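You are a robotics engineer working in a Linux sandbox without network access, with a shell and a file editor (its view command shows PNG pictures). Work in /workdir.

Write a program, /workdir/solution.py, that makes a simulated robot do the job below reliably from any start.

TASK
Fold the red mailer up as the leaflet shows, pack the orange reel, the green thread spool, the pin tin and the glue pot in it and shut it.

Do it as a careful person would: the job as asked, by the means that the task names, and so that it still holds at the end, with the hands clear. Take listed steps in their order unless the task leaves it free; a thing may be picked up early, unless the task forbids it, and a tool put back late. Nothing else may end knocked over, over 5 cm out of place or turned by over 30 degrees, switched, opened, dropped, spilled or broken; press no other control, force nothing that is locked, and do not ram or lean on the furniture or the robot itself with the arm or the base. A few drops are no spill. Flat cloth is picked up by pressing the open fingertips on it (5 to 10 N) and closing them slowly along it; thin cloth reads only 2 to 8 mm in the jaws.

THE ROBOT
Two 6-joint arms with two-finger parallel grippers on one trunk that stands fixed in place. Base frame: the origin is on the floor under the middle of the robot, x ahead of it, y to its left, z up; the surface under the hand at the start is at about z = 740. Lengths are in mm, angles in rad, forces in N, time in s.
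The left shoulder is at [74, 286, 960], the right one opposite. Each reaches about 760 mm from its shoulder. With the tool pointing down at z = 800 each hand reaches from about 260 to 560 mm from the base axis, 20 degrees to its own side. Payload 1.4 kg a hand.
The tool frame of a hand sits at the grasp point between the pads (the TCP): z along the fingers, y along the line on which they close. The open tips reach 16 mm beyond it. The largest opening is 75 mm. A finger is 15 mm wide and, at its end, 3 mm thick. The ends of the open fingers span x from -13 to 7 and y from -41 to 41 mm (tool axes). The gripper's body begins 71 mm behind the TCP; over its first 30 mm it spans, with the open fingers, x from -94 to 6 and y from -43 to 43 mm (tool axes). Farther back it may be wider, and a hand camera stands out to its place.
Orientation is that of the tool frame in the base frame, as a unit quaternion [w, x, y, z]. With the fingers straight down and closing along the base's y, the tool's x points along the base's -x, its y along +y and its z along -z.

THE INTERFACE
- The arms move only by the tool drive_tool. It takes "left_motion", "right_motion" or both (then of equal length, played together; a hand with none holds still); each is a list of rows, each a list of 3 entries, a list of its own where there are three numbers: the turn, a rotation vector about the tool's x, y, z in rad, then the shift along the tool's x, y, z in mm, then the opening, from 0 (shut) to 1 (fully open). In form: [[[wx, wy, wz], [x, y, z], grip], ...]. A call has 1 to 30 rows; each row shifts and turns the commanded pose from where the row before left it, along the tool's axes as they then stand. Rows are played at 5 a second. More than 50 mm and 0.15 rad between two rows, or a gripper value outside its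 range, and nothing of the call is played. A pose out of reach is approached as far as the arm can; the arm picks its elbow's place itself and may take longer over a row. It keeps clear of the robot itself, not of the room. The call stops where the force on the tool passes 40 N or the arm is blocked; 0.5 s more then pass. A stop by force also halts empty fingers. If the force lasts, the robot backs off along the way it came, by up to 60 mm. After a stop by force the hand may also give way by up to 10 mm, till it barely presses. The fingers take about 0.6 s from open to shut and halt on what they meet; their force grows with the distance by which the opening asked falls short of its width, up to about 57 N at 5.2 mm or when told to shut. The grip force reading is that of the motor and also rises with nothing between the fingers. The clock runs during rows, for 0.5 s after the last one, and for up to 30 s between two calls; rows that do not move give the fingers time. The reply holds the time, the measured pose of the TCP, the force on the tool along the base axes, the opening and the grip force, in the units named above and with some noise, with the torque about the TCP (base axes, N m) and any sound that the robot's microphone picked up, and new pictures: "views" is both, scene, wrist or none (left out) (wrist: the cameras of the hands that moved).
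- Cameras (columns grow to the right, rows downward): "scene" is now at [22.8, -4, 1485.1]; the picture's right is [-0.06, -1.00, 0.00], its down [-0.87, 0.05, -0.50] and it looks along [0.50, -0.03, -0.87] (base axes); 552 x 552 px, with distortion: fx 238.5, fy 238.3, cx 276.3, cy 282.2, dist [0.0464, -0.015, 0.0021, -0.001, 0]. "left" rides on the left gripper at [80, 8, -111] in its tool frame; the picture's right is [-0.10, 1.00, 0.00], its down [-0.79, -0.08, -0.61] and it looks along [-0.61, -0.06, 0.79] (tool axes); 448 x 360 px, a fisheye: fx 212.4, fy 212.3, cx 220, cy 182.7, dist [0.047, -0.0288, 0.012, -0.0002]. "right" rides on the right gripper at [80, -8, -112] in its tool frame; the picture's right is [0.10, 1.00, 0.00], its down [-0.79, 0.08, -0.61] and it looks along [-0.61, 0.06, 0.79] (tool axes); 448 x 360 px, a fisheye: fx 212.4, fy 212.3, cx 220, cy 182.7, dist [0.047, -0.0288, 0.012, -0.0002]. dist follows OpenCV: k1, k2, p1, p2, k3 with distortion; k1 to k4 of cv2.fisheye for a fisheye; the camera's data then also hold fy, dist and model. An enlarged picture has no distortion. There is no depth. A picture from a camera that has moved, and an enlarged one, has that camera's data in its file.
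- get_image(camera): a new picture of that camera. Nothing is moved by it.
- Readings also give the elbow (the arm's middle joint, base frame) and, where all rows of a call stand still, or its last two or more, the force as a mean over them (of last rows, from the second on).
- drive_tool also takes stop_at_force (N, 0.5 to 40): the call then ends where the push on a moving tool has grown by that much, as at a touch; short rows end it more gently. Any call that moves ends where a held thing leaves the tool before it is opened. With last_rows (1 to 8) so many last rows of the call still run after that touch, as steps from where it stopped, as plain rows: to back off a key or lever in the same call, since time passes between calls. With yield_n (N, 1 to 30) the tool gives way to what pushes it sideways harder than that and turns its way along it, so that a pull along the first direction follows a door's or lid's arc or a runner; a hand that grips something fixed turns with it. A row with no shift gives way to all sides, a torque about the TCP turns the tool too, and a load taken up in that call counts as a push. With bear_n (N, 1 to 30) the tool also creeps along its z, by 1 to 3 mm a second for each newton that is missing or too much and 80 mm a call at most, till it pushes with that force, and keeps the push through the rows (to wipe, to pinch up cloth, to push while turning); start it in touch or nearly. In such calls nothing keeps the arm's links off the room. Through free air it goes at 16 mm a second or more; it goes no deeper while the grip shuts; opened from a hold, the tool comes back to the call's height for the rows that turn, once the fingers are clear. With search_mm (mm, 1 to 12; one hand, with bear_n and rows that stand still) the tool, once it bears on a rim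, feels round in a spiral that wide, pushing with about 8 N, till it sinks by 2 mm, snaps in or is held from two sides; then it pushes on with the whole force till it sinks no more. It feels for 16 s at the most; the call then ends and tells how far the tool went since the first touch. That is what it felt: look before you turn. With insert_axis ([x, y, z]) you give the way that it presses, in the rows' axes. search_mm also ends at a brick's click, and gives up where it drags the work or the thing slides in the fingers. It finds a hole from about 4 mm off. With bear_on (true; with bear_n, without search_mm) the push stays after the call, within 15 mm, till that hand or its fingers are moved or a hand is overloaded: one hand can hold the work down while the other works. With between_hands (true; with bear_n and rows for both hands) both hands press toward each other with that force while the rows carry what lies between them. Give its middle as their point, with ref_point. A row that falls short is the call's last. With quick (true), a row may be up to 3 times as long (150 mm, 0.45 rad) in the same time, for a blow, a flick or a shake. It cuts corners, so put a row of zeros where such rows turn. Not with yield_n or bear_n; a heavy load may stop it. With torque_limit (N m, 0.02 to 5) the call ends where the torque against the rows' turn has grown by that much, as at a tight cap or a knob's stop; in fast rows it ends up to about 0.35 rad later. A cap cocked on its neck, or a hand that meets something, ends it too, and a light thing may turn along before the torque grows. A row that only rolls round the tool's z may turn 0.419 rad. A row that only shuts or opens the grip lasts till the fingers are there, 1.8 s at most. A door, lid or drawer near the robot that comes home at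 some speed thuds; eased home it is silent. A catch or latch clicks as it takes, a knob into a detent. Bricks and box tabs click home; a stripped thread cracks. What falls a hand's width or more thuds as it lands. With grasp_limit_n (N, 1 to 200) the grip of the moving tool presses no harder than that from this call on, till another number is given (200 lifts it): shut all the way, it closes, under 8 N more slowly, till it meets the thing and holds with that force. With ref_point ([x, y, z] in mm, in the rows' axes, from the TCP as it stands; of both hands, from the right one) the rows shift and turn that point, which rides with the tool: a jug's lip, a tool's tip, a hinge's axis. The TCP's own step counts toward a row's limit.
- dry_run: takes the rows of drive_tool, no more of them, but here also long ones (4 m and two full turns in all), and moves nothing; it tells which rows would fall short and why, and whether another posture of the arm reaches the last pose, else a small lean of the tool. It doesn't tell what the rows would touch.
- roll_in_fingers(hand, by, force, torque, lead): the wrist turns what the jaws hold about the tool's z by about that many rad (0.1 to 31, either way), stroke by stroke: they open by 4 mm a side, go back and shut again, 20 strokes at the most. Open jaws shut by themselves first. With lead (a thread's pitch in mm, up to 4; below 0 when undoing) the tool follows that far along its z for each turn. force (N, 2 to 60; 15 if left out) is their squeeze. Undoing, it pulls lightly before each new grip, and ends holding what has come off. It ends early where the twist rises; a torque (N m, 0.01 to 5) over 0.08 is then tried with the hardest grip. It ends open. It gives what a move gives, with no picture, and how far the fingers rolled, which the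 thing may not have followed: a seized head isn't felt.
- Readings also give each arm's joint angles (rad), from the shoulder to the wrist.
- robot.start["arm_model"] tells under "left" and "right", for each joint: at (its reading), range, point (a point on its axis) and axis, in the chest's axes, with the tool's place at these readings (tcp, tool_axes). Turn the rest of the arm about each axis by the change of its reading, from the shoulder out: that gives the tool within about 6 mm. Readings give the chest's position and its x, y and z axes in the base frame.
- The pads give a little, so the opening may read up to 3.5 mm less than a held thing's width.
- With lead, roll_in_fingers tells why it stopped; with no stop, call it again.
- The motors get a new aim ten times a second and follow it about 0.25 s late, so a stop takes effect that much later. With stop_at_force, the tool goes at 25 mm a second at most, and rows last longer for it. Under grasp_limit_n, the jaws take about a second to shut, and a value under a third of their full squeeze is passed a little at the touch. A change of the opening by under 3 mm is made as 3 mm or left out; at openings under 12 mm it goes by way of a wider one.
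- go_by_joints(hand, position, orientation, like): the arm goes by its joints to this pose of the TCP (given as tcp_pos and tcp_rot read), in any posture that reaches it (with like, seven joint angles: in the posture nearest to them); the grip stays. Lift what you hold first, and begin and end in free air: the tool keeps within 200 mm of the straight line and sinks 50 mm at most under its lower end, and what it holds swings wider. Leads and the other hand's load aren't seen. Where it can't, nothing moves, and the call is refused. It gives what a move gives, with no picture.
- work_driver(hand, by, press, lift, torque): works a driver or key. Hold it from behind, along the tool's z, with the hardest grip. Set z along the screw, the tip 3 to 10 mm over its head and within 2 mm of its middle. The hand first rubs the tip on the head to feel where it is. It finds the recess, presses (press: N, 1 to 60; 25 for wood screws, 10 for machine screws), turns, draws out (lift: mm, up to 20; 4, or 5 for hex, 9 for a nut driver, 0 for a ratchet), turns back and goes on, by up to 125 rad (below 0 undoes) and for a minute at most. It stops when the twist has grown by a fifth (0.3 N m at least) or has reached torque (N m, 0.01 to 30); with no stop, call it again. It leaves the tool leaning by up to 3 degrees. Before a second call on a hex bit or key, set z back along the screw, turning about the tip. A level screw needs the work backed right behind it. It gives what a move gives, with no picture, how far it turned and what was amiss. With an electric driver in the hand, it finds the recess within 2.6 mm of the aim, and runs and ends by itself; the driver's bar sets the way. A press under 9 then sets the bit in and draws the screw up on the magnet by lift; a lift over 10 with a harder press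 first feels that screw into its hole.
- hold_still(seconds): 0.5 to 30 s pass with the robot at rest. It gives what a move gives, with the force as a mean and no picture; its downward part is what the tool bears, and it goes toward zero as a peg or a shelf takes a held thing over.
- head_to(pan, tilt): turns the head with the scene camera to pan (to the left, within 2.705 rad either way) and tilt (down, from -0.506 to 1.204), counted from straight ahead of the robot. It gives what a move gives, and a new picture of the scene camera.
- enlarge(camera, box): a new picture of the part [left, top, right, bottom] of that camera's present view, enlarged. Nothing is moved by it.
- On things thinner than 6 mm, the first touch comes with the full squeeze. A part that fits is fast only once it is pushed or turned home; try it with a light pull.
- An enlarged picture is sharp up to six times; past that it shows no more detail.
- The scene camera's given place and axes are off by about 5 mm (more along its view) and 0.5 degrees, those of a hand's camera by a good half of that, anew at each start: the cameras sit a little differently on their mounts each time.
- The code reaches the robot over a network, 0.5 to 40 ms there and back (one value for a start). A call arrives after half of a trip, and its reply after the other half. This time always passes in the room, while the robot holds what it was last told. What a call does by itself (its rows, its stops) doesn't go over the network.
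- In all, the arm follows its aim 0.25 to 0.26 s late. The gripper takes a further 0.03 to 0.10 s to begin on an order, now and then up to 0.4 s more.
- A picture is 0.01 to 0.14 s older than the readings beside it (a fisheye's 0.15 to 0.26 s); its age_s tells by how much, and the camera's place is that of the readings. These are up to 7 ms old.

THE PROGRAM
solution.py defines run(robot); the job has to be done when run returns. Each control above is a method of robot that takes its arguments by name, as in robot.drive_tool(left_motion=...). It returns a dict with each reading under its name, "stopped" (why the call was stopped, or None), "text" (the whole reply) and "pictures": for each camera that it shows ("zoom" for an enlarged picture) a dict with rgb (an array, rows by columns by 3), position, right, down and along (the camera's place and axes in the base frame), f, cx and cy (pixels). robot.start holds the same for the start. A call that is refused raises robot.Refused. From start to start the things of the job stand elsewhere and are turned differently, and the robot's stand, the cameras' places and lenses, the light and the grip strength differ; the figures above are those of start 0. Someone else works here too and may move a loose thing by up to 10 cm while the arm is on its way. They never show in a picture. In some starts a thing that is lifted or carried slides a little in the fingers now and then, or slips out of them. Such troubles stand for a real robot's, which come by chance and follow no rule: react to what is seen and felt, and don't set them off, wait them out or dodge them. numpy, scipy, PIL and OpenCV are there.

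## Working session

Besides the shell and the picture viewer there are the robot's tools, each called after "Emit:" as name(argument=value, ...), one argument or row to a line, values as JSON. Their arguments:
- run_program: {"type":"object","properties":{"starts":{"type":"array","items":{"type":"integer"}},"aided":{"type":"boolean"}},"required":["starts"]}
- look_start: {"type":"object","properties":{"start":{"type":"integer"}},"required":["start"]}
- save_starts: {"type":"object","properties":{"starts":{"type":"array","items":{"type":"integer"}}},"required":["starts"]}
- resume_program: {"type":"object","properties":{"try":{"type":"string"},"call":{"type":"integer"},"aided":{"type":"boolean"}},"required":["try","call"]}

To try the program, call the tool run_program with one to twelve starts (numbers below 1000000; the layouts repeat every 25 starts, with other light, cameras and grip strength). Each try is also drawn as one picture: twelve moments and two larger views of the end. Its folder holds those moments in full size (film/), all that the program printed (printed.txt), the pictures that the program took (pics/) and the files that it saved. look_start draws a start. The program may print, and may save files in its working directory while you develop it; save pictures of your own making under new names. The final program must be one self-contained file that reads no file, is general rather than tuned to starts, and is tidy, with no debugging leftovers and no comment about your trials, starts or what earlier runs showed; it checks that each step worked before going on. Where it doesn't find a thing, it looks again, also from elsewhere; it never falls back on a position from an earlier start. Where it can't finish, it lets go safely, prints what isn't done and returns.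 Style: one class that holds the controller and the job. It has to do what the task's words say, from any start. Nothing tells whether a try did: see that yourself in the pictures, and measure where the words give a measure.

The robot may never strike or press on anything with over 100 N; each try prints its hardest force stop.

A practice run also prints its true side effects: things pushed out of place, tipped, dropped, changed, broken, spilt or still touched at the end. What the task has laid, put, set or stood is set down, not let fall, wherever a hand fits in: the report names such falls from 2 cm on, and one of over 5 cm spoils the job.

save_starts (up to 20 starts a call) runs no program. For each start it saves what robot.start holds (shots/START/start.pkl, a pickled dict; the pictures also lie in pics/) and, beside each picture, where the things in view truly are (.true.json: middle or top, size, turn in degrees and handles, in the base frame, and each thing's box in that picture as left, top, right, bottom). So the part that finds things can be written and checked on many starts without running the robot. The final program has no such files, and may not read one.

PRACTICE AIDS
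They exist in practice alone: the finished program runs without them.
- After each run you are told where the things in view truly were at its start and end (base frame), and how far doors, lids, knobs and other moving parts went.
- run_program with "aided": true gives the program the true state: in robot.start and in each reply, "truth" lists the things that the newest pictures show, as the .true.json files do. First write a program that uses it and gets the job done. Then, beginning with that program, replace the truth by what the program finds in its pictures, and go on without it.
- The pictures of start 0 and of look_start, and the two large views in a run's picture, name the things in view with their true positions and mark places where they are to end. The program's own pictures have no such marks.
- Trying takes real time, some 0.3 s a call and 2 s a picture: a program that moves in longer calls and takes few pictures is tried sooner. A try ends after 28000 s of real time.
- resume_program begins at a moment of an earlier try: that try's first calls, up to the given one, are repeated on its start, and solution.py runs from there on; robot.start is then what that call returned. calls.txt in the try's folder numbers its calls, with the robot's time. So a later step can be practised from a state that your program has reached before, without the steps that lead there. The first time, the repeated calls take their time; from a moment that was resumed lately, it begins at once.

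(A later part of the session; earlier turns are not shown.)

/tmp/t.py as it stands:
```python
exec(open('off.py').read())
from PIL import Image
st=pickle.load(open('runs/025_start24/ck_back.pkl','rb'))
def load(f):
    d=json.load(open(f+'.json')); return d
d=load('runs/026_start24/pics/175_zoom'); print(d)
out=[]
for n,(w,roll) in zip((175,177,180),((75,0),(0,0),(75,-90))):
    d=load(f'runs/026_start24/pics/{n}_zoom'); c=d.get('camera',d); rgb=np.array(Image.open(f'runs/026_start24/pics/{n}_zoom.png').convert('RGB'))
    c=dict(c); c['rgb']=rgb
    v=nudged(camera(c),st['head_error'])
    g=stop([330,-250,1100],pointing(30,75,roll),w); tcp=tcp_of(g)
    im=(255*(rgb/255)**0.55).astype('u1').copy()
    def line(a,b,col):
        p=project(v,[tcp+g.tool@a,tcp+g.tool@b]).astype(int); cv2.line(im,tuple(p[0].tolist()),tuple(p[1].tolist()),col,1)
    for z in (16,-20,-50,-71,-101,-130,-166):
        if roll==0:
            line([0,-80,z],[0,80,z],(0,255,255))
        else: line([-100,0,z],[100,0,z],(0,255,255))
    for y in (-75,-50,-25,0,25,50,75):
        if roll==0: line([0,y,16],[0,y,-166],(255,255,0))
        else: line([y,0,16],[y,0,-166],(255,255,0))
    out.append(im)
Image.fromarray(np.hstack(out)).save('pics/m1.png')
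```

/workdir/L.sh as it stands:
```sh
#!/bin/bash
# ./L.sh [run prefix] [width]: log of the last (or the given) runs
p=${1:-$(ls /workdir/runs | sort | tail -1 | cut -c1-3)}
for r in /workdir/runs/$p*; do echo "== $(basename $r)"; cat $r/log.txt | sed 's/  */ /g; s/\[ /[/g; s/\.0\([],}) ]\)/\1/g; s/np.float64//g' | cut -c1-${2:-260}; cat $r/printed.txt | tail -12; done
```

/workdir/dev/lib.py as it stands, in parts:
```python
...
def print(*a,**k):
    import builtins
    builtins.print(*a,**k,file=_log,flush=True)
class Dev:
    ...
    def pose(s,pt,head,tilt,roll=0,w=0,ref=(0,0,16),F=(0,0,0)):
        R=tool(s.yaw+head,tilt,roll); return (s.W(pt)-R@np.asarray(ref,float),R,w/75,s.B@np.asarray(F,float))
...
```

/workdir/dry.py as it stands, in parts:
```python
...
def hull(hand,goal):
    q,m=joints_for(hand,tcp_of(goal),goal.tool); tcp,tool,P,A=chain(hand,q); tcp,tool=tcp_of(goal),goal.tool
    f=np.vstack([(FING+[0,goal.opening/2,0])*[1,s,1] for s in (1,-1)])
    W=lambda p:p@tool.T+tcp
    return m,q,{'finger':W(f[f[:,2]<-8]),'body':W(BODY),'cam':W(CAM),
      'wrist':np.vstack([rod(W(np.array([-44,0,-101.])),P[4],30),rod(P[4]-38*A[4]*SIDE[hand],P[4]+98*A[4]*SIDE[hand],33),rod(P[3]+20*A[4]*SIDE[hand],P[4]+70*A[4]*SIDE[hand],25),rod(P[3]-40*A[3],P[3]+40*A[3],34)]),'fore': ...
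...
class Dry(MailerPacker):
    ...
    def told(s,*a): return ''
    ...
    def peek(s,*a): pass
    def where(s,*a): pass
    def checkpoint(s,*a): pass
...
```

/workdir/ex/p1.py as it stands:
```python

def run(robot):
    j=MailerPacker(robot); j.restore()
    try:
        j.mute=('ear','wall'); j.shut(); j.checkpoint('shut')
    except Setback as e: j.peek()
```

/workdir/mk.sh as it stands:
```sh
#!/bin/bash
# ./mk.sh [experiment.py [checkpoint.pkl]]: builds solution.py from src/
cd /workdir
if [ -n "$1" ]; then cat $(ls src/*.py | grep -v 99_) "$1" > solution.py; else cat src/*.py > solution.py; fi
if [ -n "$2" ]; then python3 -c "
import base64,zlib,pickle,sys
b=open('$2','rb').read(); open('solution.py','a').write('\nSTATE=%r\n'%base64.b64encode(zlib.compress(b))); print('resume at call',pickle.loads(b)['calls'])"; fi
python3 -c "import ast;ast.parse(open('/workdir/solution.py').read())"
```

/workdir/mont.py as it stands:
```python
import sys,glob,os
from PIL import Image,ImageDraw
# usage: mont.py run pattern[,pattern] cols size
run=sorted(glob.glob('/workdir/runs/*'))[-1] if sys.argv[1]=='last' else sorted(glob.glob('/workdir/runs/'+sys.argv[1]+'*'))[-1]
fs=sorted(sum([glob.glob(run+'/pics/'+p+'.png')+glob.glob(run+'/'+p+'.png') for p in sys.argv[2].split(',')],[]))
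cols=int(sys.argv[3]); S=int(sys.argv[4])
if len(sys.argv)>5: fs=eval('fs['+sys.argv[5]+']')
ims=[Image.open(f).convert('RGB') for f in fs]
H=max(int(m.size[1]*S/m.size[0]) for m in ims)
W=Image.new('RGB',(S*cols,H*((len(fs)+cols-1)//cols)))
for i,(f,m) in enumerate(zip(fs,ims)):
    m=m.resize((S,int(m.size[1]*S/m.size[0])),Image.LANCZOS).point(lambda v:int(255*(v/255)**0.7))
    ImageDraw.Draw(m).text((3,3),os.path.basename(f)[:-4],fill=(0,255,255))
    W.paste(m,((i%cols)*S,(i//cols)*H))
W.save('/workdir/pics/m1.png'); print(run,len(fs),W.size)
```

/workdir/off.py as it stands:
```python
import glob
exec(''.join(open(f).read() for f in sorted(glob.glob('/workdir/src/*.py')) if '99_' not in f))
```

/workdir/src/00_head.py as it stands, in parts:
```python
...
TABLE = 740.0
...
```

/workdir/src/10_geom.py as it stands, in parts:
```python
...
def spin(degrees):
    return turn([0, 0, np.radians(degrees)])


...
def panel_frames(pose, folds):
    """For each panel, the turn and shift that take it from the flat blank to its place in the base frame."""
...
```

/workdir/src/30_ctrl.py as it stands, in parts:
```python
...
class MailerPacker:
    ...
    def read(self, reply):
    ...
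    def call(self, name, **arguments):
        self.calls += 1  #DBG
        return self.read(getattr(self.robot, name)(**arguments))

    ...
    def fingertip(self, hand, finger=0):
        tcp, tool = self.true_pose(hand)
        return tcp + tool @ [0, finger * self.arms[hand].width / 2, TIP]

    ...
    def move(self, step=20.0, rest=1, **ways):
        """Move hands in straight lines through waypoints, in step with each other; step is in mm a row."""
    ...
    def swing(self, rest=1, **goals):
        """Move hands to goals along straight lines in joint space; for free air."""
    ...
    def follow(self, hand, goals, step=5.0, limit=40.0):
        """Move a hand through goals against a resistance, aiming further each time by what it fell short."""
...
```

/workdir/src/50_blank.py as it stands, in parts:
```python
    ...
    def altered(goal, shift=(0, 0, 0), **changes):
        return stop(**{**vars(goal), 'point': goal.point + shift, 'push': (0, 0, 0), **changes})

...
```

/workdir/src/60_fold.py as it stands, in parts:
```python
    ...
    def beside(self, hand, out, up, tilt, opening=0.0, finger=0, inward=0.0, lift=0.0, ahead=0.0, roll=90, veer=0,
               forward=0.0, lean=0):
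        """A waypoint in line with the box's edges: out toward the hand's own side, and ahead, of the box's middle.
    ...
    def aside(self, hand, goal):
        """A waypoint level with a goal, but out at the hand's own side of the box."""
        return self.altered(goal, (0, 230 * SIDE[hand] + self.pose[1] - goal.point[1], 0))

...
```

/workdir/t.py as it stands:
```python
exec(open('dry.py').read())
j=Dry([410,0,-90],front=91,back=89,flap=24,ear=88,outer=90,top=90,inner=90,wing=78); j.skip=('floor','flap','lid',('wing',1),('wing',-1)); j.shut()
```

```bash
cd /workdir && cat > t2.py <<'E'
exec(open('dry.py').read())
j=Dry([410,0,-90],front=91,back=89,flap=24,ear=88,outer=90,top=90,inner=90,wing=90)
L=j.beside('left',0,40,57,ahead=65,veer=-10); PL=np.vstack(list(hull('left',L)[2].values())); T=cKDTree(PL)
for name,(a,u,t,w) in dict(start=(54,219,60,0),s80=(54,219,80,60),f80=(16,178,80,60),l22=(-20,155,58,66),l46=(-50,115,32,66),fork=(-58,97,15,54),f112=(-43,88,30,42),l72=(-50,57,44,45)).items():
    out=[]
    for veer in (62,75,90):
        g=j.beside('right',0,u,t,w,-1,ahead=a,roll=-90,veer=veer); m,q,parts=hull('right',g)
        d={k:T.query(v)[0].min() for k,v in parts.items()}; k=min(d,key=d.get)
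        out.append(f'{veer}: m{m:.2f} {k} {d[k]:.0f}')
    print(name,out)
E
python3 t2.py
```

```text
start ['62: m0.66 body 101', '75: m0.84 body 80', '90: m0.75 body 58']
s80 ['62: m0.55 finger 112', '75: m0.62 body 88', '90: m0.58 body 60']
f80 ['62: m0.48 finger 108', '75: m0.59 finger 93', '90: m0.50 body 71']
l22 ['62: m0.76 body 109', '75: m0.69 body 89', '90: m0.58 wrist 52']
l46 ['62: m0.89 wrist 77', '75: m0.79 wrist 56', '90: m0.68 wrist 34']
fork ['62: m0.81 wrist 41', '75: m0.75 wrist 31', '90: m0.67 wrist 21']
f112 ['62: m0.89 finger 70', '75: m0.79 wrist 59', '90: m0.68 wrist 38']
l72 ['62: m0.74 finger 78', '75: m0.63 finger 70', '90: m0.51 finger 56']
```

```bash
cd /workdir && cat > src/80_shut.py <<'E'

    # ---------------------------------------------------------------- shutting

    def on_cover(self, panel, lid, flap, distance):
        """A point (ahead, up) of the lid's or the flap's outer face, that far past their crease; its inward normal."""
        axes, origin = panel_frames([0, 0, 0], {**self.folds, 'back': 90, 'lid': lid, 'flap': flap})[panel]
        return (axes @ [0, 225.2 + distance, -2] + origin - [0, 0, TABLE])[1:], axes[1:, 2]

    def at_flap(self, point, tilt, opening, push):
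        return self.beside('right', 0, point[1], tilt, opening, -1, ahead=point[0], roll=-90, veer=62,
                           forward=push[0], lift=push[1])

    def shut(self):
        """Fold the flap and swing the lid down with one fingertip on the flap, while the other hand backs the box."""
        def backstop(out=0, ahead=65, force=0.0):
            return self.beside('left', out, 40, 57, ahead=ahead, veer=-10, forward=-force)

        def on_edge(lid, flap, press=0.0):
            return self.at_flap(self.on_cover('flap', lid, flap, 52.8)[0] + [13, 0], 80, 62, [press / 8, -press])

        def on_face(lid, flap, tilt):
            point, normal = self.on_cover('flap', lid, flap, 37)
            return self.at_flap(point, tilt, 62, 3.8 * normal)

        def astride(lid, flap):
            (lower, inward), (upper, down) = self.on_cover('flap', lid, flap, 37), self.on_cover('lid', lid, flap, -22)
            level, rise = (upper - lower) * [1.13, 1]
            return self.at_flap(lower, np.degrees(np.arctan2(rise, level)), np.hypot(level, rise),
                                4.2 * inward + 2.6 * down)

        self.swing(rest=0, left=backstop(90, 90))
        self.move(rest=0, left=backstop(0, 85))
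        self.follow('left', [backstop(0, 72), backstop(0, 67), backstop()])
        self.where('left', 'stop' + self.told())  #DBG
        lid, flap = self.folds['lid'] + self.folds['back'] - 90, self.folds['flap']
        start = on_edge(lid, flap)
        self.swing(rest=0, right=self.aside('right', self.altered(start, (0, 0, 40))))
        self.move(rest=0, right=self.altered(start, (0, 0, 40)))
        self.follow('right', [self.altered(start, (0, 0, 14)), self.altered(start, (0, 0, 8))])
        self.move(4, right=[on_edge(lid, flap + 2, 2), on_edge(0, 42, 3.5), on_edge(1, 58, 3.5), on_edge(3, 76, 3.4)])
        self.where('right', 'edge' + self.told())  #DBG
        lead, shift = np.zeros(3), np.zeros(3)
        for goal in (on_face(10, 82, 72), on_face(22, 82, 60), on_face(35, 82, 48), on_face(46, 84, 36), on_face(53, 90, 30),
                     astride(54, 98), astride(54, 112), astride(61, 112), astride(67, 111), astride(73, 106)):
            force = max(0, (spin(self.pose[2]).T @ goal.push)[1] - 1.2)
            self.move(5, right=self.altered(goal, lead + shift, push=goal.push), left=backstop(force=force))
            shift = np.maximum(self.fingertip('left') - backstop().point, 0) * [1, 0, 0]
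            lead = np.clip(lead + 0.5 * (goal.point + shift - self.fingertip('right', goal.finger)), -12, 12)
            self.where('right', f'{goal.opening:.0f}' + self.told()); self.where('left')  #DBG
        self.peek()  #DBG
        self.checkpoint('tucked')  #DBG
        self.move(4, right=self.altered(goal, opening=62), left=backstop())
        self.move(8, right=self.altered(goal, (-20, 0, 20), opening=62), left=backstop(0, 80))
        self.peek()  #DBG
E
python3 t.py | grep -v l.finger/back; ./mk.sh ex/p1.py runs/055_start24/ck_wings.pkl
```

```text
resume at call 452
```

Emit:
resume_program(
  try="055_start24",
  call=452,
  aided=true,
)

```text
start 24: the program ran to its end; ended at 919 s after 25 calls; force stops 0; side effects: kit box lid is still touched; picture: runs/059_start24/film.png
truly, at the start (base frame, mm): red mailer middle [441.0, -41.0, 741.0], turned -75.0 degrees; orange reel middle [335.0, 239.0, 748.0], turned -17.0 degrees; red mailer inside top [445.0, -40.0, 743.0], turned -75.0 degrees; green thread spool middle [521.0, 208.0, 753.0], turned -32.0 degrees; pin tin middle [342.0, -353.0, 748.0], turned -68.0 degrees; glue pot middle [505.0, -315.0, 753.0], turned -179.0 degrees; red mailer left inner wall middle [391.0, 140.0, 741.0], turned to 0.0 degrees (shut 90.0, open 0.0); leaflet middle [750.0, 379.0, 873.0], turned -99.0 degrees; red mailer right front ear middle [390.0, -174.0, 741.0], turned to -0.0 degrees (shut 90.0, open 0.0); red mailer left wall top middle [400.0, 109.0, 741.0], turned to 0.0 degrees (shut 90.0, open 0.0); red mailer right inner wall middle [491.0, -223.0, 741.0], turned to 0.0 degrees (shut 90.0, open 0.0)
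truly, at the end (base frame, mm): red mailer middle [396.0, 5.0, 742.0], turned -75.0 degrees; orange reel middle [326.0, 247.0, 748.0], turned -13.0 degrees; green thread spool middle [519.0, 210.0, 753.0], turned -49.0 degrees; glue pot middle [503.0, -289.0, 753.0], turned -179.0 degrees; red mailer tuck flap middle [343.0, -9.0, 863.0], turned to 54.3 degrees (shut 90.0, open 0.0); red mailer back wall middle [450.0, 19.0, 771.0], turned to 91.3 degrees (shut 90.0, open 0.0); red mailer lid middle [408.0, 8.0, 835.0], turned to 49.6 degrees (shut 90.0, open 0.0); red mailer front wall middle [342.0, -9.0, 771.0], turned to 90.8 degrees (shut 90.0, open 0.0); red mailer left lid wing middle [374.0, 83.0, 819.0], turned to 91.4 degrees (shut 90.0, open 0.0); red mailer left wall top middle [373.0, 92.0, 800.0], turned to 92.7 degrees (shut 90.0, open 0.0); red mailer right lid wing middle [415.0, -75.0, 819.0], turned to 90.9 degrees (shut 90.0, open 0.0); red mailer left front ear middle [343.0, 84.0, 769.0], turned to 89.5 degrees (shut 90.0, open 0.0); red mailer left inner wall middle [374.0, 88.0, 771.0], turned to 86.6 degrees (shut 90.0, open 0.0); red mailer right wall top middle [419.0, -82.0, 800.0], turned to 92.0 degrees (shut 90.0, open 0.0); red mailer left outer wall middle [372.0, 95.0, 771.0], turned to 89.5 degrees (shut 90.0, open 0.0); red mailer right inner wall middle [418.0, -79.0, 771.0], turned to 87.4 degrees (shut 90.0, open 0.0)
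truly, parts that move: red mailer left inner wall turns from 90 (shut) to 0 (open) degrees: 0 at the start, 0 to 86.6 on the way, 86.6 at the end; red mailer right front ear turns from 90 (shut) to 0 (open) degrees: -0 at the start, -0 to -0 on the way, -0 at the end; red mailer left wall top turns from 90 (shut) to 0 (open) degrees: 0 at the start, 0 to 92.8 on the way, 92.7 at the end; red mailer right inner wall turns from 90 (shut) to 0 (open) degrees: 0 at the start, 0 to 87.4 on the way, 87.4 at the end; red mailer left outer wall turns from 90 (shut) to 0 (open) degrees: 89.5 at the start, 89.5 to 89.6 on the way, 89.5 at the end; red mailer left lid wing turns from 90 (shut) to 0 (open) degrees: 91.5 at the start, 91.4 to 91.5 on the way, 91.4 at the end; red mailer back wall turns from 90 (shut) to 0 (open) degrees: 89.3 at the start, 89.3 to 91.3 on the way, 91.3 at the end; red mailer lid turns from 90 (shut) to 0 (open) degrees: -1.6 at the start, -1.6 to 73.1 on the way, 49.6 at the end
```

```bash
cd /workdir && ./L.sh "" 170 | sed 's/[lr]e*liw=9[012]//g; s/dq.*//' | tail -n +8;  python3 mont.py last '*_zoom' 3 420 '-2:'
```

```text
#463 edge| true [410, -2] -90 t0 tfl=86 li=3   r [1. 9.4 177.5] e [1. -3.2 -6.1] F [-0.1 1. 6.7] w 61.4
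#464 62| true [410, -2] -90 t0 tfl=94 li=8   r [1. -1.6 165.1] e [1. -2. -5.7] F [0. 0.5 -0.5] w 61.4
#464 l [0.2 64.7 36.6] e [0.2 -0.3 -3.4] F [-1.5 -11.9 2.2] w 0.0
#465 62| true [410, -2] -90 t0 tfl=91 li=18   r [0.3 -21. 155.4] e [0.8 -0.8 -4.2] F [-0.5 1.5 -2. ] w 61.4
#465 l [-0.9 64.5 36.6] e [-0.9 -0.5 -3.4] F [-0.7 -11.1 2.2] w 0.0
#466 62| true [410, -2] -90 t0 tfl=89 li=28   r [-0.2 -36.1 142.1] e [0.4 3.8 1.9] F [5.3 -3.1 1.8] w 61.4
#466 l [-1.1 63.9 36.2] e [-1.1 -1.1 -3.8] F [-0.2 -6.3 1.2] w 0.0
#467 62| true [410, -2] -90 t0 tfl=90 li=40   r [-0.6 -49.7 119.5] e [-0. 4.6 3. ] F [4.8 -4. 2.8] w 61.6
#467 l [-0.3 62.9 36.5] e [-0.3 -2.1 -3.5] F [1.4 3.3 0.9] w 0.0
#468 62| true [410, -2] -90 t0 tfl=95 li=49   r [-0.2 -53.9 101.2] e [0. 5.1 3.1] F [5.5 -7. 2.3] w 61.8
#468 l [-0.3 62.9 36.5] e [-0.3 -2.1 -3.5] F [0.1 0.6 1.6] w 0.0
#469 50| true [411, -1] -89 t0 tfl=88 li=59   r [-0.6 -60. 87.7] e [-0.4 -3.4 -4.3] F [5.2 -6.5 2.1] w 50.1
#469 l [-2. 64.1 35.5] e [-2. -0.9 -4.5] F [0.6 -2.6 0.9] w 0.0
#470 44| true [414, -7] -84 t0 tfl=90 li=66   r [11.1 -56.6 77.2] e [10.9 -11.9 -13.9] F [-5.1 0.8 -0.1] w 44.3 
#470 l [-1.7 65.7 36.1] e [-1.7 0.7 -3.9] F [-0.2 2.3 1. ] w 0.0
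#471 43| true [416, -6] -84 t0 tfl=92 li=70   r [10.3 -53.4 69.2] e [15.7 -13. -15.8] F [0.9 -4. 4.4] w 44.3 
#471 l [-3.3 66.4 34.8] e [-3.3 1.4 -5.2] F [-0.3 -0.4 2.7] w 0.0
#472 43| true [421, -2] -85 t0 tfl=92 li=72   r [4.2 -48.6 65.3] e [14.7 -10.8 -13. ] F [1.4 -5.8 7.3] w 44.5 
#472 l [-5.1 71.1 34.1] e [-5.1 6.1 -5.9] F [-1.4 -3. 1.9] w 0 
#473 45| true [426, 1] -86 t0 tfl=91 li=73   r [0.8 -45. 57.8] e [12.7 -10.9 -10. ] F [1.2 -8.5 9.2] w 44.5 
#473 l [-7.3 76.2 34.1] e [-7.3 11.2 -5.9] F [-1.4 1.3 0.9] w 0 
#474 | true [426, 1] -86 t0 tfl=91 li=73  
#474 == checkpoint tucked
#477 | true [396, 5] -75 t0 tfl=54 li=50  
#477 == checkpoint shut
/workdir/runs/059_start24 2 (1260, 420)
```

```bash
cd /workdir && python3 - <<'E'
s=open('src/80_shut.py').read()
s=s.replace('''        def on_face(lid, flap, tilt):
            point, normal = self.on_cover('flap', lid, flap, 37)
            return self.at_flap(point, tilt, 62, 3.8 * normal)
''','''        def on_face(lid, flap, tilt, opening=62, drive=0.0):
            point, normal = self.on_cover('flap', lid, flap, 37)
            return self.at_flap(point, tilt, opening, (3.8 + drive / 3) * normal + drive * normal[::-1] * [1, -1])
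''')
s=s.replace('''on_face(35, 82, 48), on_face(46, 84, 36), on_face(53, 90, 30),
                     astride(54, 98), astride(54, 112), astride(61, 112), astride(67, 111), astride(73, 106)):''','''on_face(34, 82, 46), on_face(43, 86, 36), on_face(44, 100, 35, 56, 0.8),
                     on_face(44, 114, 35, 47, 1.6), astride(51, 115), astride(58, 114), astride(64, 112), astride(71, 108)):''')
s=s.replace("4.2 * inward + 2.6 * down","4.6 * inward + 2.6 * down").replace("ahead=65, force","ahead=64, force")
open('src/80_shut.py','w').write(s)
E
python3 t.py | grep -v l.finger/back; ./mk.sh ex/p1.py runs/055_start24/ck_wings.pkl
```

```text
resume at call 452
```

Emit:
resume_program(
  try="055_start24",
  call=452,
  aided=true,
)

```text
start 24: the program ran to its end; ended at 916 s after 25 calls; force stops 0; side effects: kit box lid is still touched; picture: runs/060_start24/film.png
truly, at the start (base frame, mm): red mailer middle [441.0, -41.0, 741.0], turned -75.0 degrees; orange reel middle [335.0, 239.0, 748.0], turned -17.0 degrees; red mailer inside top [445.0, -40.0, 743.0], turned -75.0 degrees; green thread spool middle [521.0, 208.0, 753.0], turned -32.0 degrees; pin tin middle [342.0, -353.0, 748.0], turned -68.0 degrees; glue pot middle [505.0, -315.0, 753.0], turned -179.0 degrees; red mailer left inner wall middle [391.0, 140.0, 741.0], turned to 0.0 degrees (shut 90.0, open 0.0); leaflet middle [750.0, 379.0, 873.0], turned -99.0 degrees; red mailer right front ear middle [390.0, -174.0, 741.0], turned to -0.0 degrees (shut 90.0, open 0.0); red mailer left wall top middle [400.0, 109.0, 741.0], turned to 0.0 degrees (shut 90.0, open 0.0); red mailer right inner wall middle [491.0, -223.0, 741.0], turned to 0.0 degrees (shut 90.0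, open 0.0)
truly, at the end (base frame, mm): red mailer middle [379.0, 6.0, 741.0], turned -68.0 degrees; orange reel middle [326.0, 247.0, 748.0], turned -13.0 degrees; green thread spool middle [519.0, 210.0, 753.0], turned -49.0 degrees; glue pot middle [503.0, -289.0, 753.0], turned -179.0 degrees; red mailer tuck flap middle [339.0, -10.0, 875.0], turned to 64.8 degrees (shut 90.0, open 0.0); red mailer lid middle [396.0, 13.0, 841.0], turned to 40.6 degrees (shut 90.0, open 0.0); red mailer back wall middle [431.0, 27.0, 771.0], turned to 91.2 degrees (shut 90.0, open 0.0); red mailer left lid wing middle [350.0, 82.0, 828.0], turned to 91.4 degrees (shut 90.0, open 0.0); red mailer front wall middle [327.0, -15.0, 771.0], turned to 90.2 degrees (shut 90.0, open 0.0); red mailer right lid wing middle [411.0, -69.0, 828.0], turned to 90.9 degrees (shut 90.0, open 0.0); red mailer left wall top middle [345.0, 90.0, 800.0], turned to 92.7 degrees (shut 90.0, open 0.0); red mailer right wall top middle [413.0, -78.0, 800.0], turned to 92.0 degrees (shut 90.0, open 0.0); red mailer left inner wall middle [347.0, 86.0, 771.0], turned to 86.6 degrees (shut 90.0, open 0.0); red mailer right inner wall middle [411.0, -74.0, 771.0], turned to 87.3 degrees (shut 90.0, open 0.0); red mailer right outer wall middle [414.0, -81.0, 771.0], turned to 89.5 degrees (shut 90.0, open 0.0); red mailer left outer wall middle [344.0, 93.0, 771.0], turned to 89.5 degrees (shut 90.0, open 0.0)
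truly, parts that move: red mailer left inner wall turns from 90 (shut) to 0 (open) degrees: 0 at the start, 0 to 86.6 on the way, 86.6 at the end; red mailer right front ear turns from 90 (shut) to 0 (open) degrees: -0 at the start, -0 to -0 on the way, -0 at the end; red mailer left wall top turns from 90 (shut) to 0 (open) degrees: 0 at the start, 0 to 92.8 on the way, 92.7 at the end; red mailer right inner wall turns from 90 (shut) to 0 (open) degrees: 0 at the start, 0 to 87.3 on the way, 87.3 at the end; red mailer left outer wall turns from 90 (shut) to 0 (open) degrees: 89.5 at the start, 89.5 to 89.5 on the way, 89.5 at the end; red mailer left lid wing turns from 90 (shut) to 0 (open) degrees: 91.5 at the start, 91.4 to 91.5 on the way, 91.4 at the end; red mailer back wall turns from 90 (shut) to 0 (open) degrees: 89.3 at the start, 89.3 to 91.3 on the way, 91.2 at the end; red mailer lid turns from 90 (shut) to 0 (open) degrees: -1.6 at the start, -1.6 to 71.1 on the way, 40.6 at the end
```

```bash
cd /workdir && ./L.sh "" 170 | sed 's/[lr]e*liw=9[012]//g; s/dq.*//' | tail -n +14;  python3 mont.py last '*_zoom' 3 420 '-2:'
```

```text
#466 l [0.2 63.4 36.7] e [0.2 -0.6 -3.3] F [-0.9 -8. 1.4] w 0.0
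#467 62| true [410, -2] -89 t0 tfl=92 li=38   r [-0.1 -45.4 123.8] e [0.2 4.9 2. ] F [3.4 -5.3 2.3] w 61.4
#467 l [0.2 63.4 36.7] e [0.2 -0.6 -3.3] F [-1. -4.7 1.8] w 0.0
#468 56| true [410, -1] -90 t0 tfl=102 li=42   r [-0.2 -45.1 112.1] e [0.1 2. 0.6] F [-0.7 -2.8 5.9] w 55.7
#468 l [0.2 63.3 37. ] e [0.2 -0.7 -3. ] F [0.3 2.1 1.3] w 0.0
#469 47| true [410, 0] -90 t0 tfl=115 li=39   r [-1.5 -37. 109.6] e [-1.4 2.2 3.5] F [-0.3 -2.9 6.6] w 46.9
#469 l [-0.1 62.7 35.9] e [-0.1 -1.3 -4.1] F [0.1 8.4 0.5] w 0.0
#470 43| true [410, 0] -90 t0 tfl=118 li=46   r [-1.3 -39.2 98.1] e [-1.9 4.1 5.5] F [0.5 -1.6 7. ] w 44.3
#470 l [-0.1 62.8 35.4] e [-0.1 -1.2 -4.6] F [0.3 2.5 0.6] w 0.0
#471 43| true [410, -1] -89 t0 tfl=114 li=57   r [-1.4 -46.6 81.3] e [-2.7 1.5 2.4] F [-4.4 0.5 0.3] w 44.2
#471 l [0.1 63.2 36.3] e [0.1 -0.8 -3.7] F [0.8 4.3 1.4] w 0.0
#472 43| true [410, -2] -89 t0 tfl=113 li=63   r [0.2 -49.4 71.6] e [-1.8 0.9 2.6] F [-0.3 -2.4 6. ] w 44.2
#472 l [-0.3 62.4 35.3] e [-0.3 -1.6 -4.7] F [-1.8 -8.2 1.9] w 0.0
#473 44| true [410, -2] -89 t0 tfl=110 li=71   r [0.5 -51.3 57. ] e [-1.4 1.4 0.4] F [-0. -2.9 5.7] w 44.2
#473 l [-0.4 62. 34.9] e [-0.4 -2. -5.1] F [-0.7 -3.6 1.9] w 0.0
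#474 | true [410, -2] -89 t0 tfl=110 li=71  
#474 == checkpoint tucked
#477 | true [379, 6] -68 t0 tfl=65 li=41  
#477 == checkpoint shut
/workdir/runs/060_start24 2 (1260, 420)
```

```bash
cd /workdir && python3 - <<'E'
s=open('src/80_shut.py').read()
a=s.index("        self.move(4, right=self.altered(goal, opening=62), left=backstop())")
s=s[:a]+'''        self.press_lid()

    def press_lid(self):
        """Swing the lower finger clear of the front wall and press the lid home under the upper one."""
        def on_lid(lid, press):
            point, normal = self.on_cover('lid', lid, 90, -22)
            return self.beside('right', 0, point[1], 36, 64, 1, ahead=point[0], roll=-90, veer=62,
                               forward=press * normal[0], lift=press * normal[1])

        self.move(4, right=on_lid(72, 3), left=self.altered(self.arms['left'].goal, (4, 0, 0)))
        self.where('right', self.told())  #DBG
        for lid, press in ((80, 3.5), (88, 4), (90, 8), (90, 12), (90, 0)):
            self.move(3, right=on_lid(lid, press))
            self.where('right', f'{lid} {press}' + self.told())  #DBG
        self.move(4, right=self.altered(on_lid(90, 0), (0, 0, 25)))
        self.where('right', self.told())  #DBG
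        self.move(10, right=self.altered(on_lid(90, 0), (0, -200, 80)), left=self.altered(self.arms['left'].goal, (20, 100, 30)))
        self.call('hold_still', seconds=10)
        self.peek()  #DBG
'''
open('src/80_shut.py','w').write(s)
E
sed -i 's/j.shut();/j.press_lid();/' ex/p1.py;  ./mk.sh ex/p1.py runs/060_start24/ck_tucked.pkl
```

```text
resume at call 474
```

Emit:
resume_program(
  try="060_start24",
  call=474,
  aided=true,
)

```text
start 24: the program ran to its end; ended at 943 s after 10 calls; force stops 0; side effects: none; picture: runs/061_start24/film.png
truly, at the start (base frame, mm): red mailer middle [441.0, -41.0, 741.0], turned -75.0 degrees; orange reel middle [335.0, 239.0, 748.0], turned -17.0 degrees; red mailer inside top [445.0, -40.0, 743.0], turned -75.0 degrees; green thread spool middle [521.0, 208.0, 753.0], turned -32.0 degrees; pin tin middle [342.0, -353.0, 748.0], turned -68.0 degrees; glue pot middle [505.0, -315.0, 753.0], turned -179.0 degrees; red mailer left inner wall middle [391.0, 140.0, 741.0], turned to 0.0 degrees (shut 90.0, open 0.0); leaflet middle [750.0, 379.0, 873.0], turned -99.0 degrees; red mailer right front ear middle [390.0, -174.0, 741.0], turned to -0.0 degrees (shut 90.0, open 0.0); red mailer left wall top middle [400.0, 109.0, 741.0], turned to 0.0 degrees (shut 90.0, open 0.0); red mailer right inner wall middle [491.0, -223.0, 741.0], turned to 0.0 degrees (shut 90.0, open 0.0)
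truly, at the end (base frame, mm): red mailer middle [403.0, -19.0, 741.0], turned -86.0 degrees; orange reel middle [326.0, 247.0, 748.0], turned -13.0 degrees; green thread spool middle [519.0, 210.0, 753.0], turned -49.0 degrees; pin tin middle [342.0, -353.0, 748.0], turned -68.0 degrees; glue pot middle [503.0, -289.0, 753.0], turned -179.0 degrees; red mailer left wall top middle [397.0, 71.0, 800.0], turned to 92.7 degrees (shut 90.0, open 0.0); red mailer left outer wall middle [396.0, 74.0, 771.0], turned to 89.5 degrees (shut 90.0, open 0.0); red mailer left lid wing middle [398.0, 62.0, 777.0], turned to 91.4 degrees (shut 90.0, open 0.0); red mailer left inner wall middle [397.0, 67.0, 771.0], turned to 86.6 degrees (shut 90.0, open 0.0); red mailer back wall middle [458.0, -15.0, 771.0], turned to 91.0 degrees (shut 90.0, open 0.0); red mailer right wall top middle [408.0, -109.0, 800.0], turned to 92.0 degrees (shut 90.0, open 0.0); red mailer left front ear middle [365.0, 69.0, 770.0], turned to 89.5 degrees (shut 90.0, open 0.0); red mailer right front ear middle [377.0, -111.0, 770.0], turned to 89.5 degrees (shut 90.0, open 0.0); red mailer right outer wall middle [409.0, -112.0, 771.0], turned to 89.5 degrees (shut 90.0, open 0.0); red mailer lid middle [403.0, -19.0, 798.0], turned to 91.4 degrees (shut 90.0, open 0.0); red mailer right inner wall middle [408.0, -105.0, 771.0], turned to 87.3 degrees (shut 90.0, open 0.0)
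truly, parts that move: red mailer left inner wall turns from 90 (shut) to 0 (open) degrees: 0 at the start, 0 to 86.6 on the way, 86.6 at the end; red mailer right front ear turns from 90 (shut) to 0 (open) degrees: -0 at the start, -0 to 89.5 on the way, 89.5 at the end; red mailer left wall top turns from 90 (shut) to 0 (open) degrees: 0 at the start, 0 to 92.8 on the way, 92.7 at the end; red mailer right inner wall turns from 90 (shut) to 0 (open) degrees: 0 at the start, 0 to 87.3 on the way, 87.3 at the end; red mailer left outer wall turns from 90 (shut) to 0 (open) degrees: 89.5 at the start, 89.5 to 89.5 on the way, 89.5 at the end; red mailer left lid wing turns from 90 (shut) to 0 (open) degrees: 91.5 at the start, 91.4 to 91.5 on the way, 91.4 at the end; red mailer back wall turns from 90 (shut) to 0 (open) degrees: 89.3 at the start, 89.3 to 91.3 on the way, 91 at the end; red mailer lid turns from 90 (shut) to 0 (open) degrees: -1.6 at the start, -1.6 to 91.4 on the way, 91.4 at the end
```

```bash
cd /workdir && ./L.sh "" 170 | sed 's/[lr]e*liw=9[012]//g; s/dq.*//';  python3 mont.py last '*_zoom' 1 600 '-1:'
```

```text
== 061_start24
#475 | true [404, -12] -87 t0 tfl=103 li=71   r [-5.3 -29. 88.2] e [-5.3 -3.4 -2.9] F [-1.3 0.4 -2.8] w 64.6
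#476 80 3.5| true [403, -18] -86 t0 tfl=97 li=82   r [0.7 -33.9 74. ] e [0.7 -4.9 -5.4] F [-0.9 0.9 5.4] w 64.6
#477 88 4| true [403, -18] -86 t0 tfl=89 li=90   r [1.4 -35.6 61. ] e [1.4 -4.8 -6.3] F [0. 1.4 4.9] w 64.6
#478 90 8| true [402, -19] -86 t0 tfl=88 li=91   r [2.8 -35.7 58.5] e [2.8 -4.8 -5.8] F [-0.5 0.1 10. ] w 65.0
#479 90 12| true [402, -19] -86 t0 tfl=88 li=91   r [3.2 -37.1 57. ] e [3.2 -6.2 -7.3] F [0.7 0.1 13.1] w 65.1 
#480 90 0| true [403, -19] -86 t0 tfl=88 li=91   r [2.5 -33.9 60.5] e [2.5 -3. -3.8] F [1.9 -1.5 2.5] w 64.5
#481 | true [403, -19] -86 t0 tfl=88 li=91   r [-2.5 -29.4 90.1] e [-2.5 1.5 0.8] F [-1.3 0.6 -4.5] w 64.5
#484 | true [403, -19] -86 t0  li=91
#484 == checkpoint shut
/workdir/runs/061_start24 1 (600, 600)
```

View /workdir/pics/m1.png

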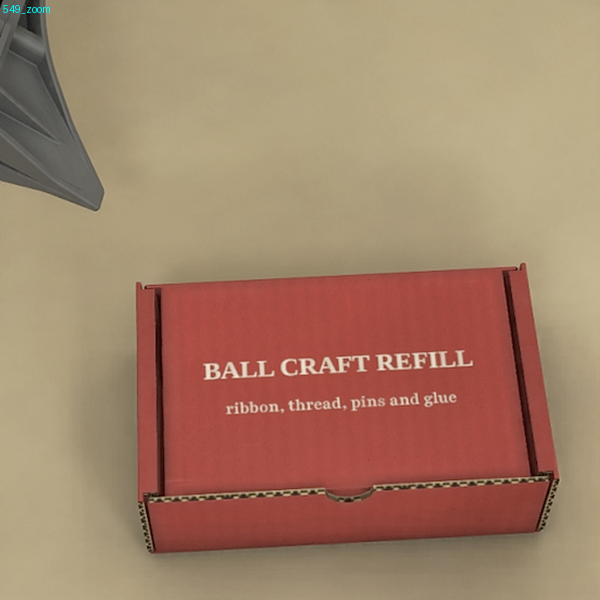

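```bash
cd /workdir && ls shots/0 shots/0/pics; python3 - <<'E'
import json,glob
import numpy as np
for s in range(25):
    T={}
    for f in sorted(glob.glob(f'shots/{s}/pics/*.true.json')):
        d=json.load(open(f)); d=d if isinstance(d,list) else d.get('things',d)
        for t in d: T.setdefault(t['name'],t)
    if s==0: print({k:v for k,v in T.items() if 'mailer ' not in k})
    g=lambda n:(lambda t:'%4d %4d'%tuple((t.get('centre') or t.get('middle') or t.get('top'))[:2])+(' %4d'%t['yaw'] if n in('red mailer','pin tin','leaflet') else ''))(T[n]) if n in T else '    ?    '
    print('%2d'%s,' | '.join(g(n) for n in ('red mailer','orange reel','green thread spool','pin tin','glue pot','leaflet')), [k for k in T if 'mailer' not in k and k not in ('orange reel','green thread spool','pin tin','glue pot','leaflet')] or '')
E
```

```text
shots/0:
pics
start.pkl

shots/0/pics:
000_left.json
000_left.png
000_left.true.json
000_right.json
000_right.png
000_right.true.json
000_scene.json
000_scene.png
000_scene.true.json
{'red mailer': {'name': 'red mailer', 'centre': [451.0, -97.0, 741.0], 'size': [186.0, 113.0, 3.0], 'yaw': -70.0, 'tilt': 0, 'foot_top_z': [740.0, 743.0], 'box': [115, 155, 214, 214]}, 'orange reel': {'name': 'orange reel', 'centre': [391.0, 200.0, 748.0], 'size': [54.0, 54.0, 16.0], 'yaw': 45.0, 'tilt': 0, 'foot_top_z': [740.0, 756.0], 'box': [300, 154, 331, 184]}, 'green thread spool': {'name': 'green thread spool', 'centre': [435.0, 292.0, 753.0], 'size': [34.0, 34.0, 26.0], 'yaw': -106.0, 'tilt': 0, 'foot_top_z': [740.0, 766.0], 'box': [343, 178, 363, 200]}, 'pin tin': {'name': 'pin tin', 'centre': [441.0, -368.0, 748.0], 'size': [56.0, 38.0, 17.0], 'yaw': -40.0, 'tilt': 0, 'foot_top_z': [740.0, 757.0], 'box': [54, 178, 72, 203]}, 'glue pot': {'name':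 'glue pot', 'centre': [523.0, -369.0, 753.0], 'size': [44.0, 44.0, 26.0], 'yaw': 74.0, 'tilt': 0, 'foot_top_z': [740.0, 766.0], 'box': [66, 206, 84, 225]}}
 0  451  -97  -70 |  391  200 |  435  292 |  441 -368  -40 |  523 -369 |     ?     
 1  479 -229  -32 |  315   -1 |  376  106 |  357 -501  108 |  519 -448 |     ?     
 2  475  -39   80 |  267  203 |  379  257 |  363 -286   83 |  577 -236 |     ?     
 3  475 -125  100 |  268  217 |  360  155 |  254 -371  -78 |  365 -428 |     ?     
 4  422  -47  -74 |  388  238 |  548  208 |  320 -359  100 |  427 -370 |     ?     
 5  426   31  -86 |  574  230 |  436  372 |  379 -299   17 |  532 -209 |     ?     
 6  417   49  -95 |  315  293 |  551  243 |  341 -292  142 |  575 -150 |     ?     
 7  485  -96  -94 |  454  232 |  350  134 |  527 -379   38 |  637 -408 |     ?     
 8  436  107  -90 |  599  316 |  366  457 |  590 -193   52 |  357 -196 |     ?     
 9  422   54  -94 |  495  340 |  360  349 |  463 -319   98 |  240 -205 |     ?     
10  476   43  158 |  419  251 |  546  239 |  764 -145  -47 |  511 -327 |     ?     
11  396 -145  -81 |  459  253 |  539   73 |  489 -415  164 |  708 -226 |     ?     
12  373  -74  115 |  407  182 |  369  300 |  464 -344  -51 |  314 -416 |     ?     
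13  337  -34 -105 |  446  334 |  328  351 |  312 -332   51 |  457 -304 |     ?     
14  386  -66  -84 |  506  219 |  349  288 |  556 -287 -102 |  337 -383 |     ?     
15  435   49  -92 |  306  387 |  444  341 |  585 -143 -105 |  262 -189 |     ?     
16  407   78 -111 |  296  398 |  435  336 |  534 -257  -82 |  448 -187 |     ?     
17  452 -166  -95 |  600   36 |  654  167 |  576 -361  -97 |  476 -450 |     ?     
18  498 -161   66 |  488  201 |  523  111 |  413 -429   74 |  701 -281 |     ?     
19  475  -85  148 |  380  207 |  501  142 |  408 -482  101 |  608 -337 |     ?     
20  521   46  146 |  313  358 |  298  229 |  404 -301  -32 |  549 -244 |     ?     
21  395    3 -121 |  348  242 |  626  182 |  640 -233 -152 |  577 -407 |     ?     
22  473 -121 -131 |  453  323 |  383  176 |  345 -474   64 |  466 -423 |     ?     
23  438 -148  -71 |  340  304 |  448  196 |  453 -434  -78 |  672 -258 |     ?     
24  441  -41  -75 |  335  239 |  521  208 |  342 -353  -68 |  505 -315 |  750  379  -99 
```

```bash
cd /workdir && python3 - <<'E'
from PIL import Image,ImageDraw
import pickle,numpy as np
W=Image.new('RGB',(1650,1200))
for i,s in enumerate([0,1,2,3,5,7,10,12,14,17,20,22]):
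    d=pickle.load(open(f'shots/{s}/start.pkl','rb')); m=Image.fromarray(d['pictures']['scene']['rgb']).crop((0,60,552,460)).point(lambda v:int(255*(v/255)**0.8))
    ImageDraw.Draw(m).text((3,3),str(s),fill=(0,255,255)); W.paste(m.resize((412,300)),((i%4)*412,(i//4)*300))
W.crop((0,0,1650,900)).save('pics/m1.png')
E
```

```text
(no output)
```

View /workdir/pics/m1.png

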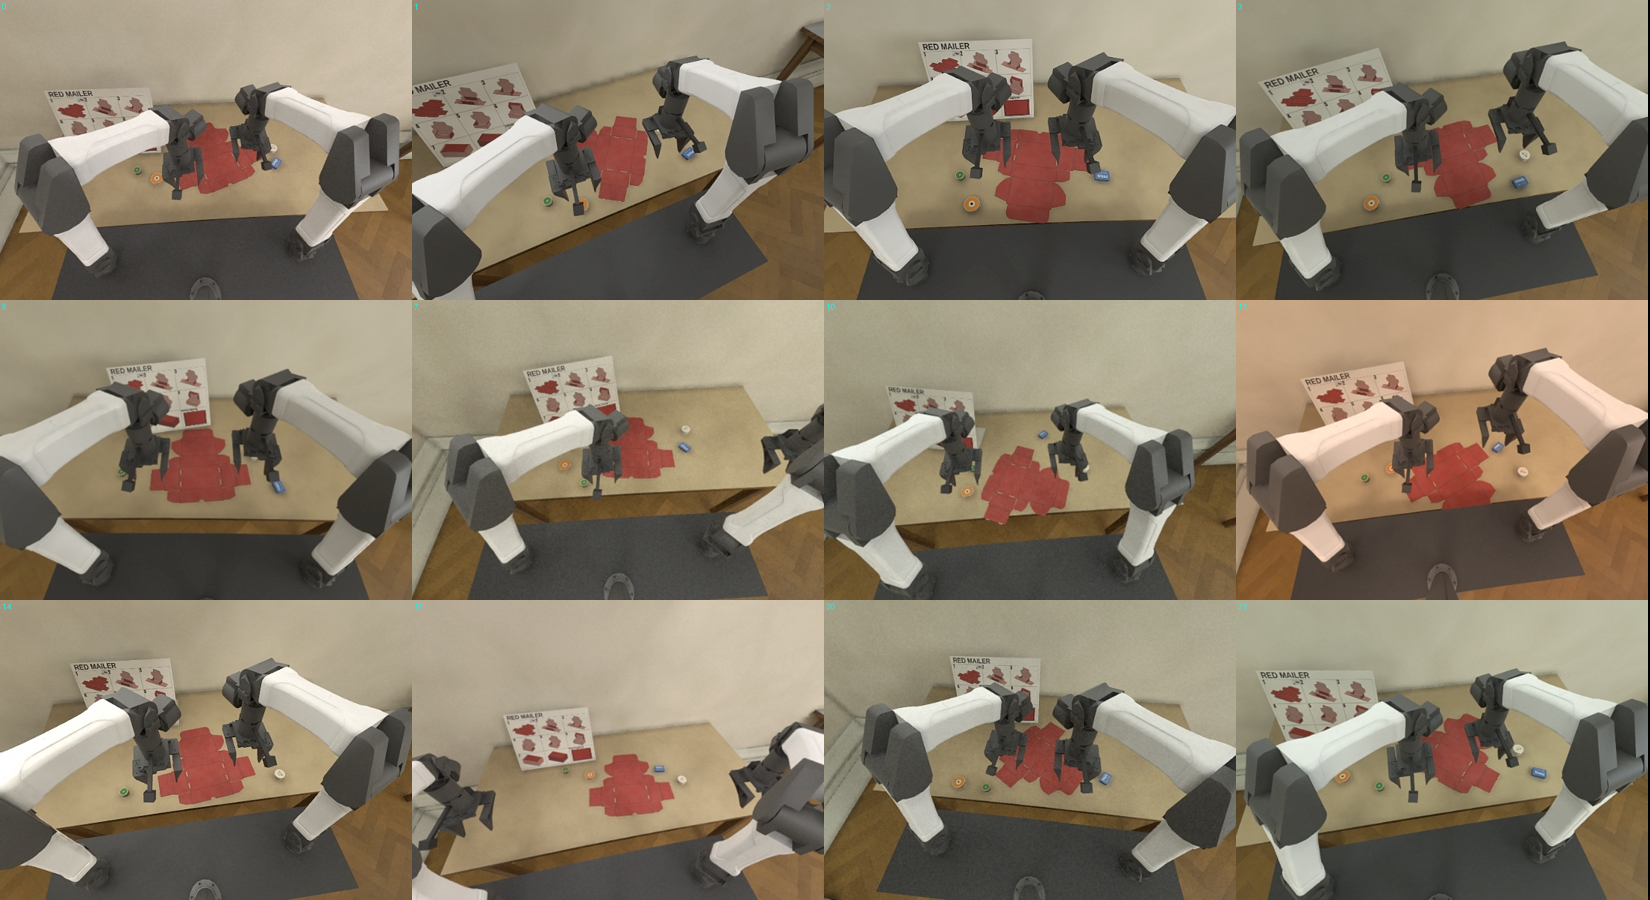

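```bash
cd /workdir && for r in runs/0*; do n=$(ls $r/pics/*_scene.png 2>/dev/null | wc -l); [ $n -gt 0 ] && echo -n "$(basename $r):$n "; done; echo; ls runs/017_start24/pics | head -12; ls dev; python3 -c "
import pickle
d=pickle.load(open('shots/0/start.pkl','rb')); print(d.keys()); print({k:v for k,v in d['pictures']['scene'].items() if k!='rgb'})"
```

```text
003_start24:3 004_start24:3 005_start17:1 005_start24:1 006_start24:3 006_start49:3 007_start24:4 008_start24:4 009_start24:4 010_start24:4 011_start24:4 012_start24:4 013_start24:4 014_start0:3 014_start13:3 014_start2:3 014_start20:3 015_start0:3 015_start20:3 016_start24:3 017_start24:3 
000_left.json
000_left.png
000_right.json
000_right.png
000_scene.json
000_scene.png
001_scene.json
001_scene.png
005_scene.json
005_scene.png
006_zoom.json
006_zoom.png
60_fold_precrease.py
a2.py
a3.py
a4.py
cal.pkl
cal2.pkl
e1.py
e2.py
e3.py
e4.py
e5.py
e6.py
e7.py
e8.py
kin.py
lib.py
rect.py
vis.py
dict_keys(['stopped', 'text', 'clock', 'left_tcp_pos', 'left_tcp_rot', 'left_contact_force', 'left_moment', 'left_opening', 'left_gripper_force', 'left_joint angles', 'left_elbow', 'right_tcp_pos', 'right_tcp_rot', 'right_contact_force', 'right_moment', 'right_opening', 'right_gripper_force', 'right_joint angles', 'right_elbow', 'chest position', 'chest axes', 'head pan, tilt', 'pictures', 'arm_model'])
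{'position': array([  22.8,   -4. , 1485.1]), 'right': array([-0.0577, -0.9983,  0.    ]), 'down': array([-0.8659,  0.05  , -0.4977]), 'along': array([ 0.4969, -0.0287, -0.8673]), 'f': 238.5, 'cx': 276.3, 'cy': 282.2, 'fy': 238.3, 'dist': array([ 0.0464, -0.015 ,  0.0021, -0.001 ,  0.    ]), 'model': 'radial', 'age_s': 0.036}
```

```bash
cd /workdir && python3 - <<'E'
from PIL import Image,ImageDraw
import glob
W=Image.new('RGB',(1656,800))
for i,r in enumerate(['014_start0','014_start13','014_start2','014_start20','017_start24','006_start49']):
    f=sorted(glob.glob(f'runs/{r}/pics/*_scene.png'))[-1]; m=Image.open(f).crop((0,60,552,460)); ImageDraw.Draw(m).text((3,3),r,fill=(0,255,255)); W.paste(m,((i%3)*552,(i//3)*400))
W.save('pics/m1.png')
E
```

```text
(no output)
```

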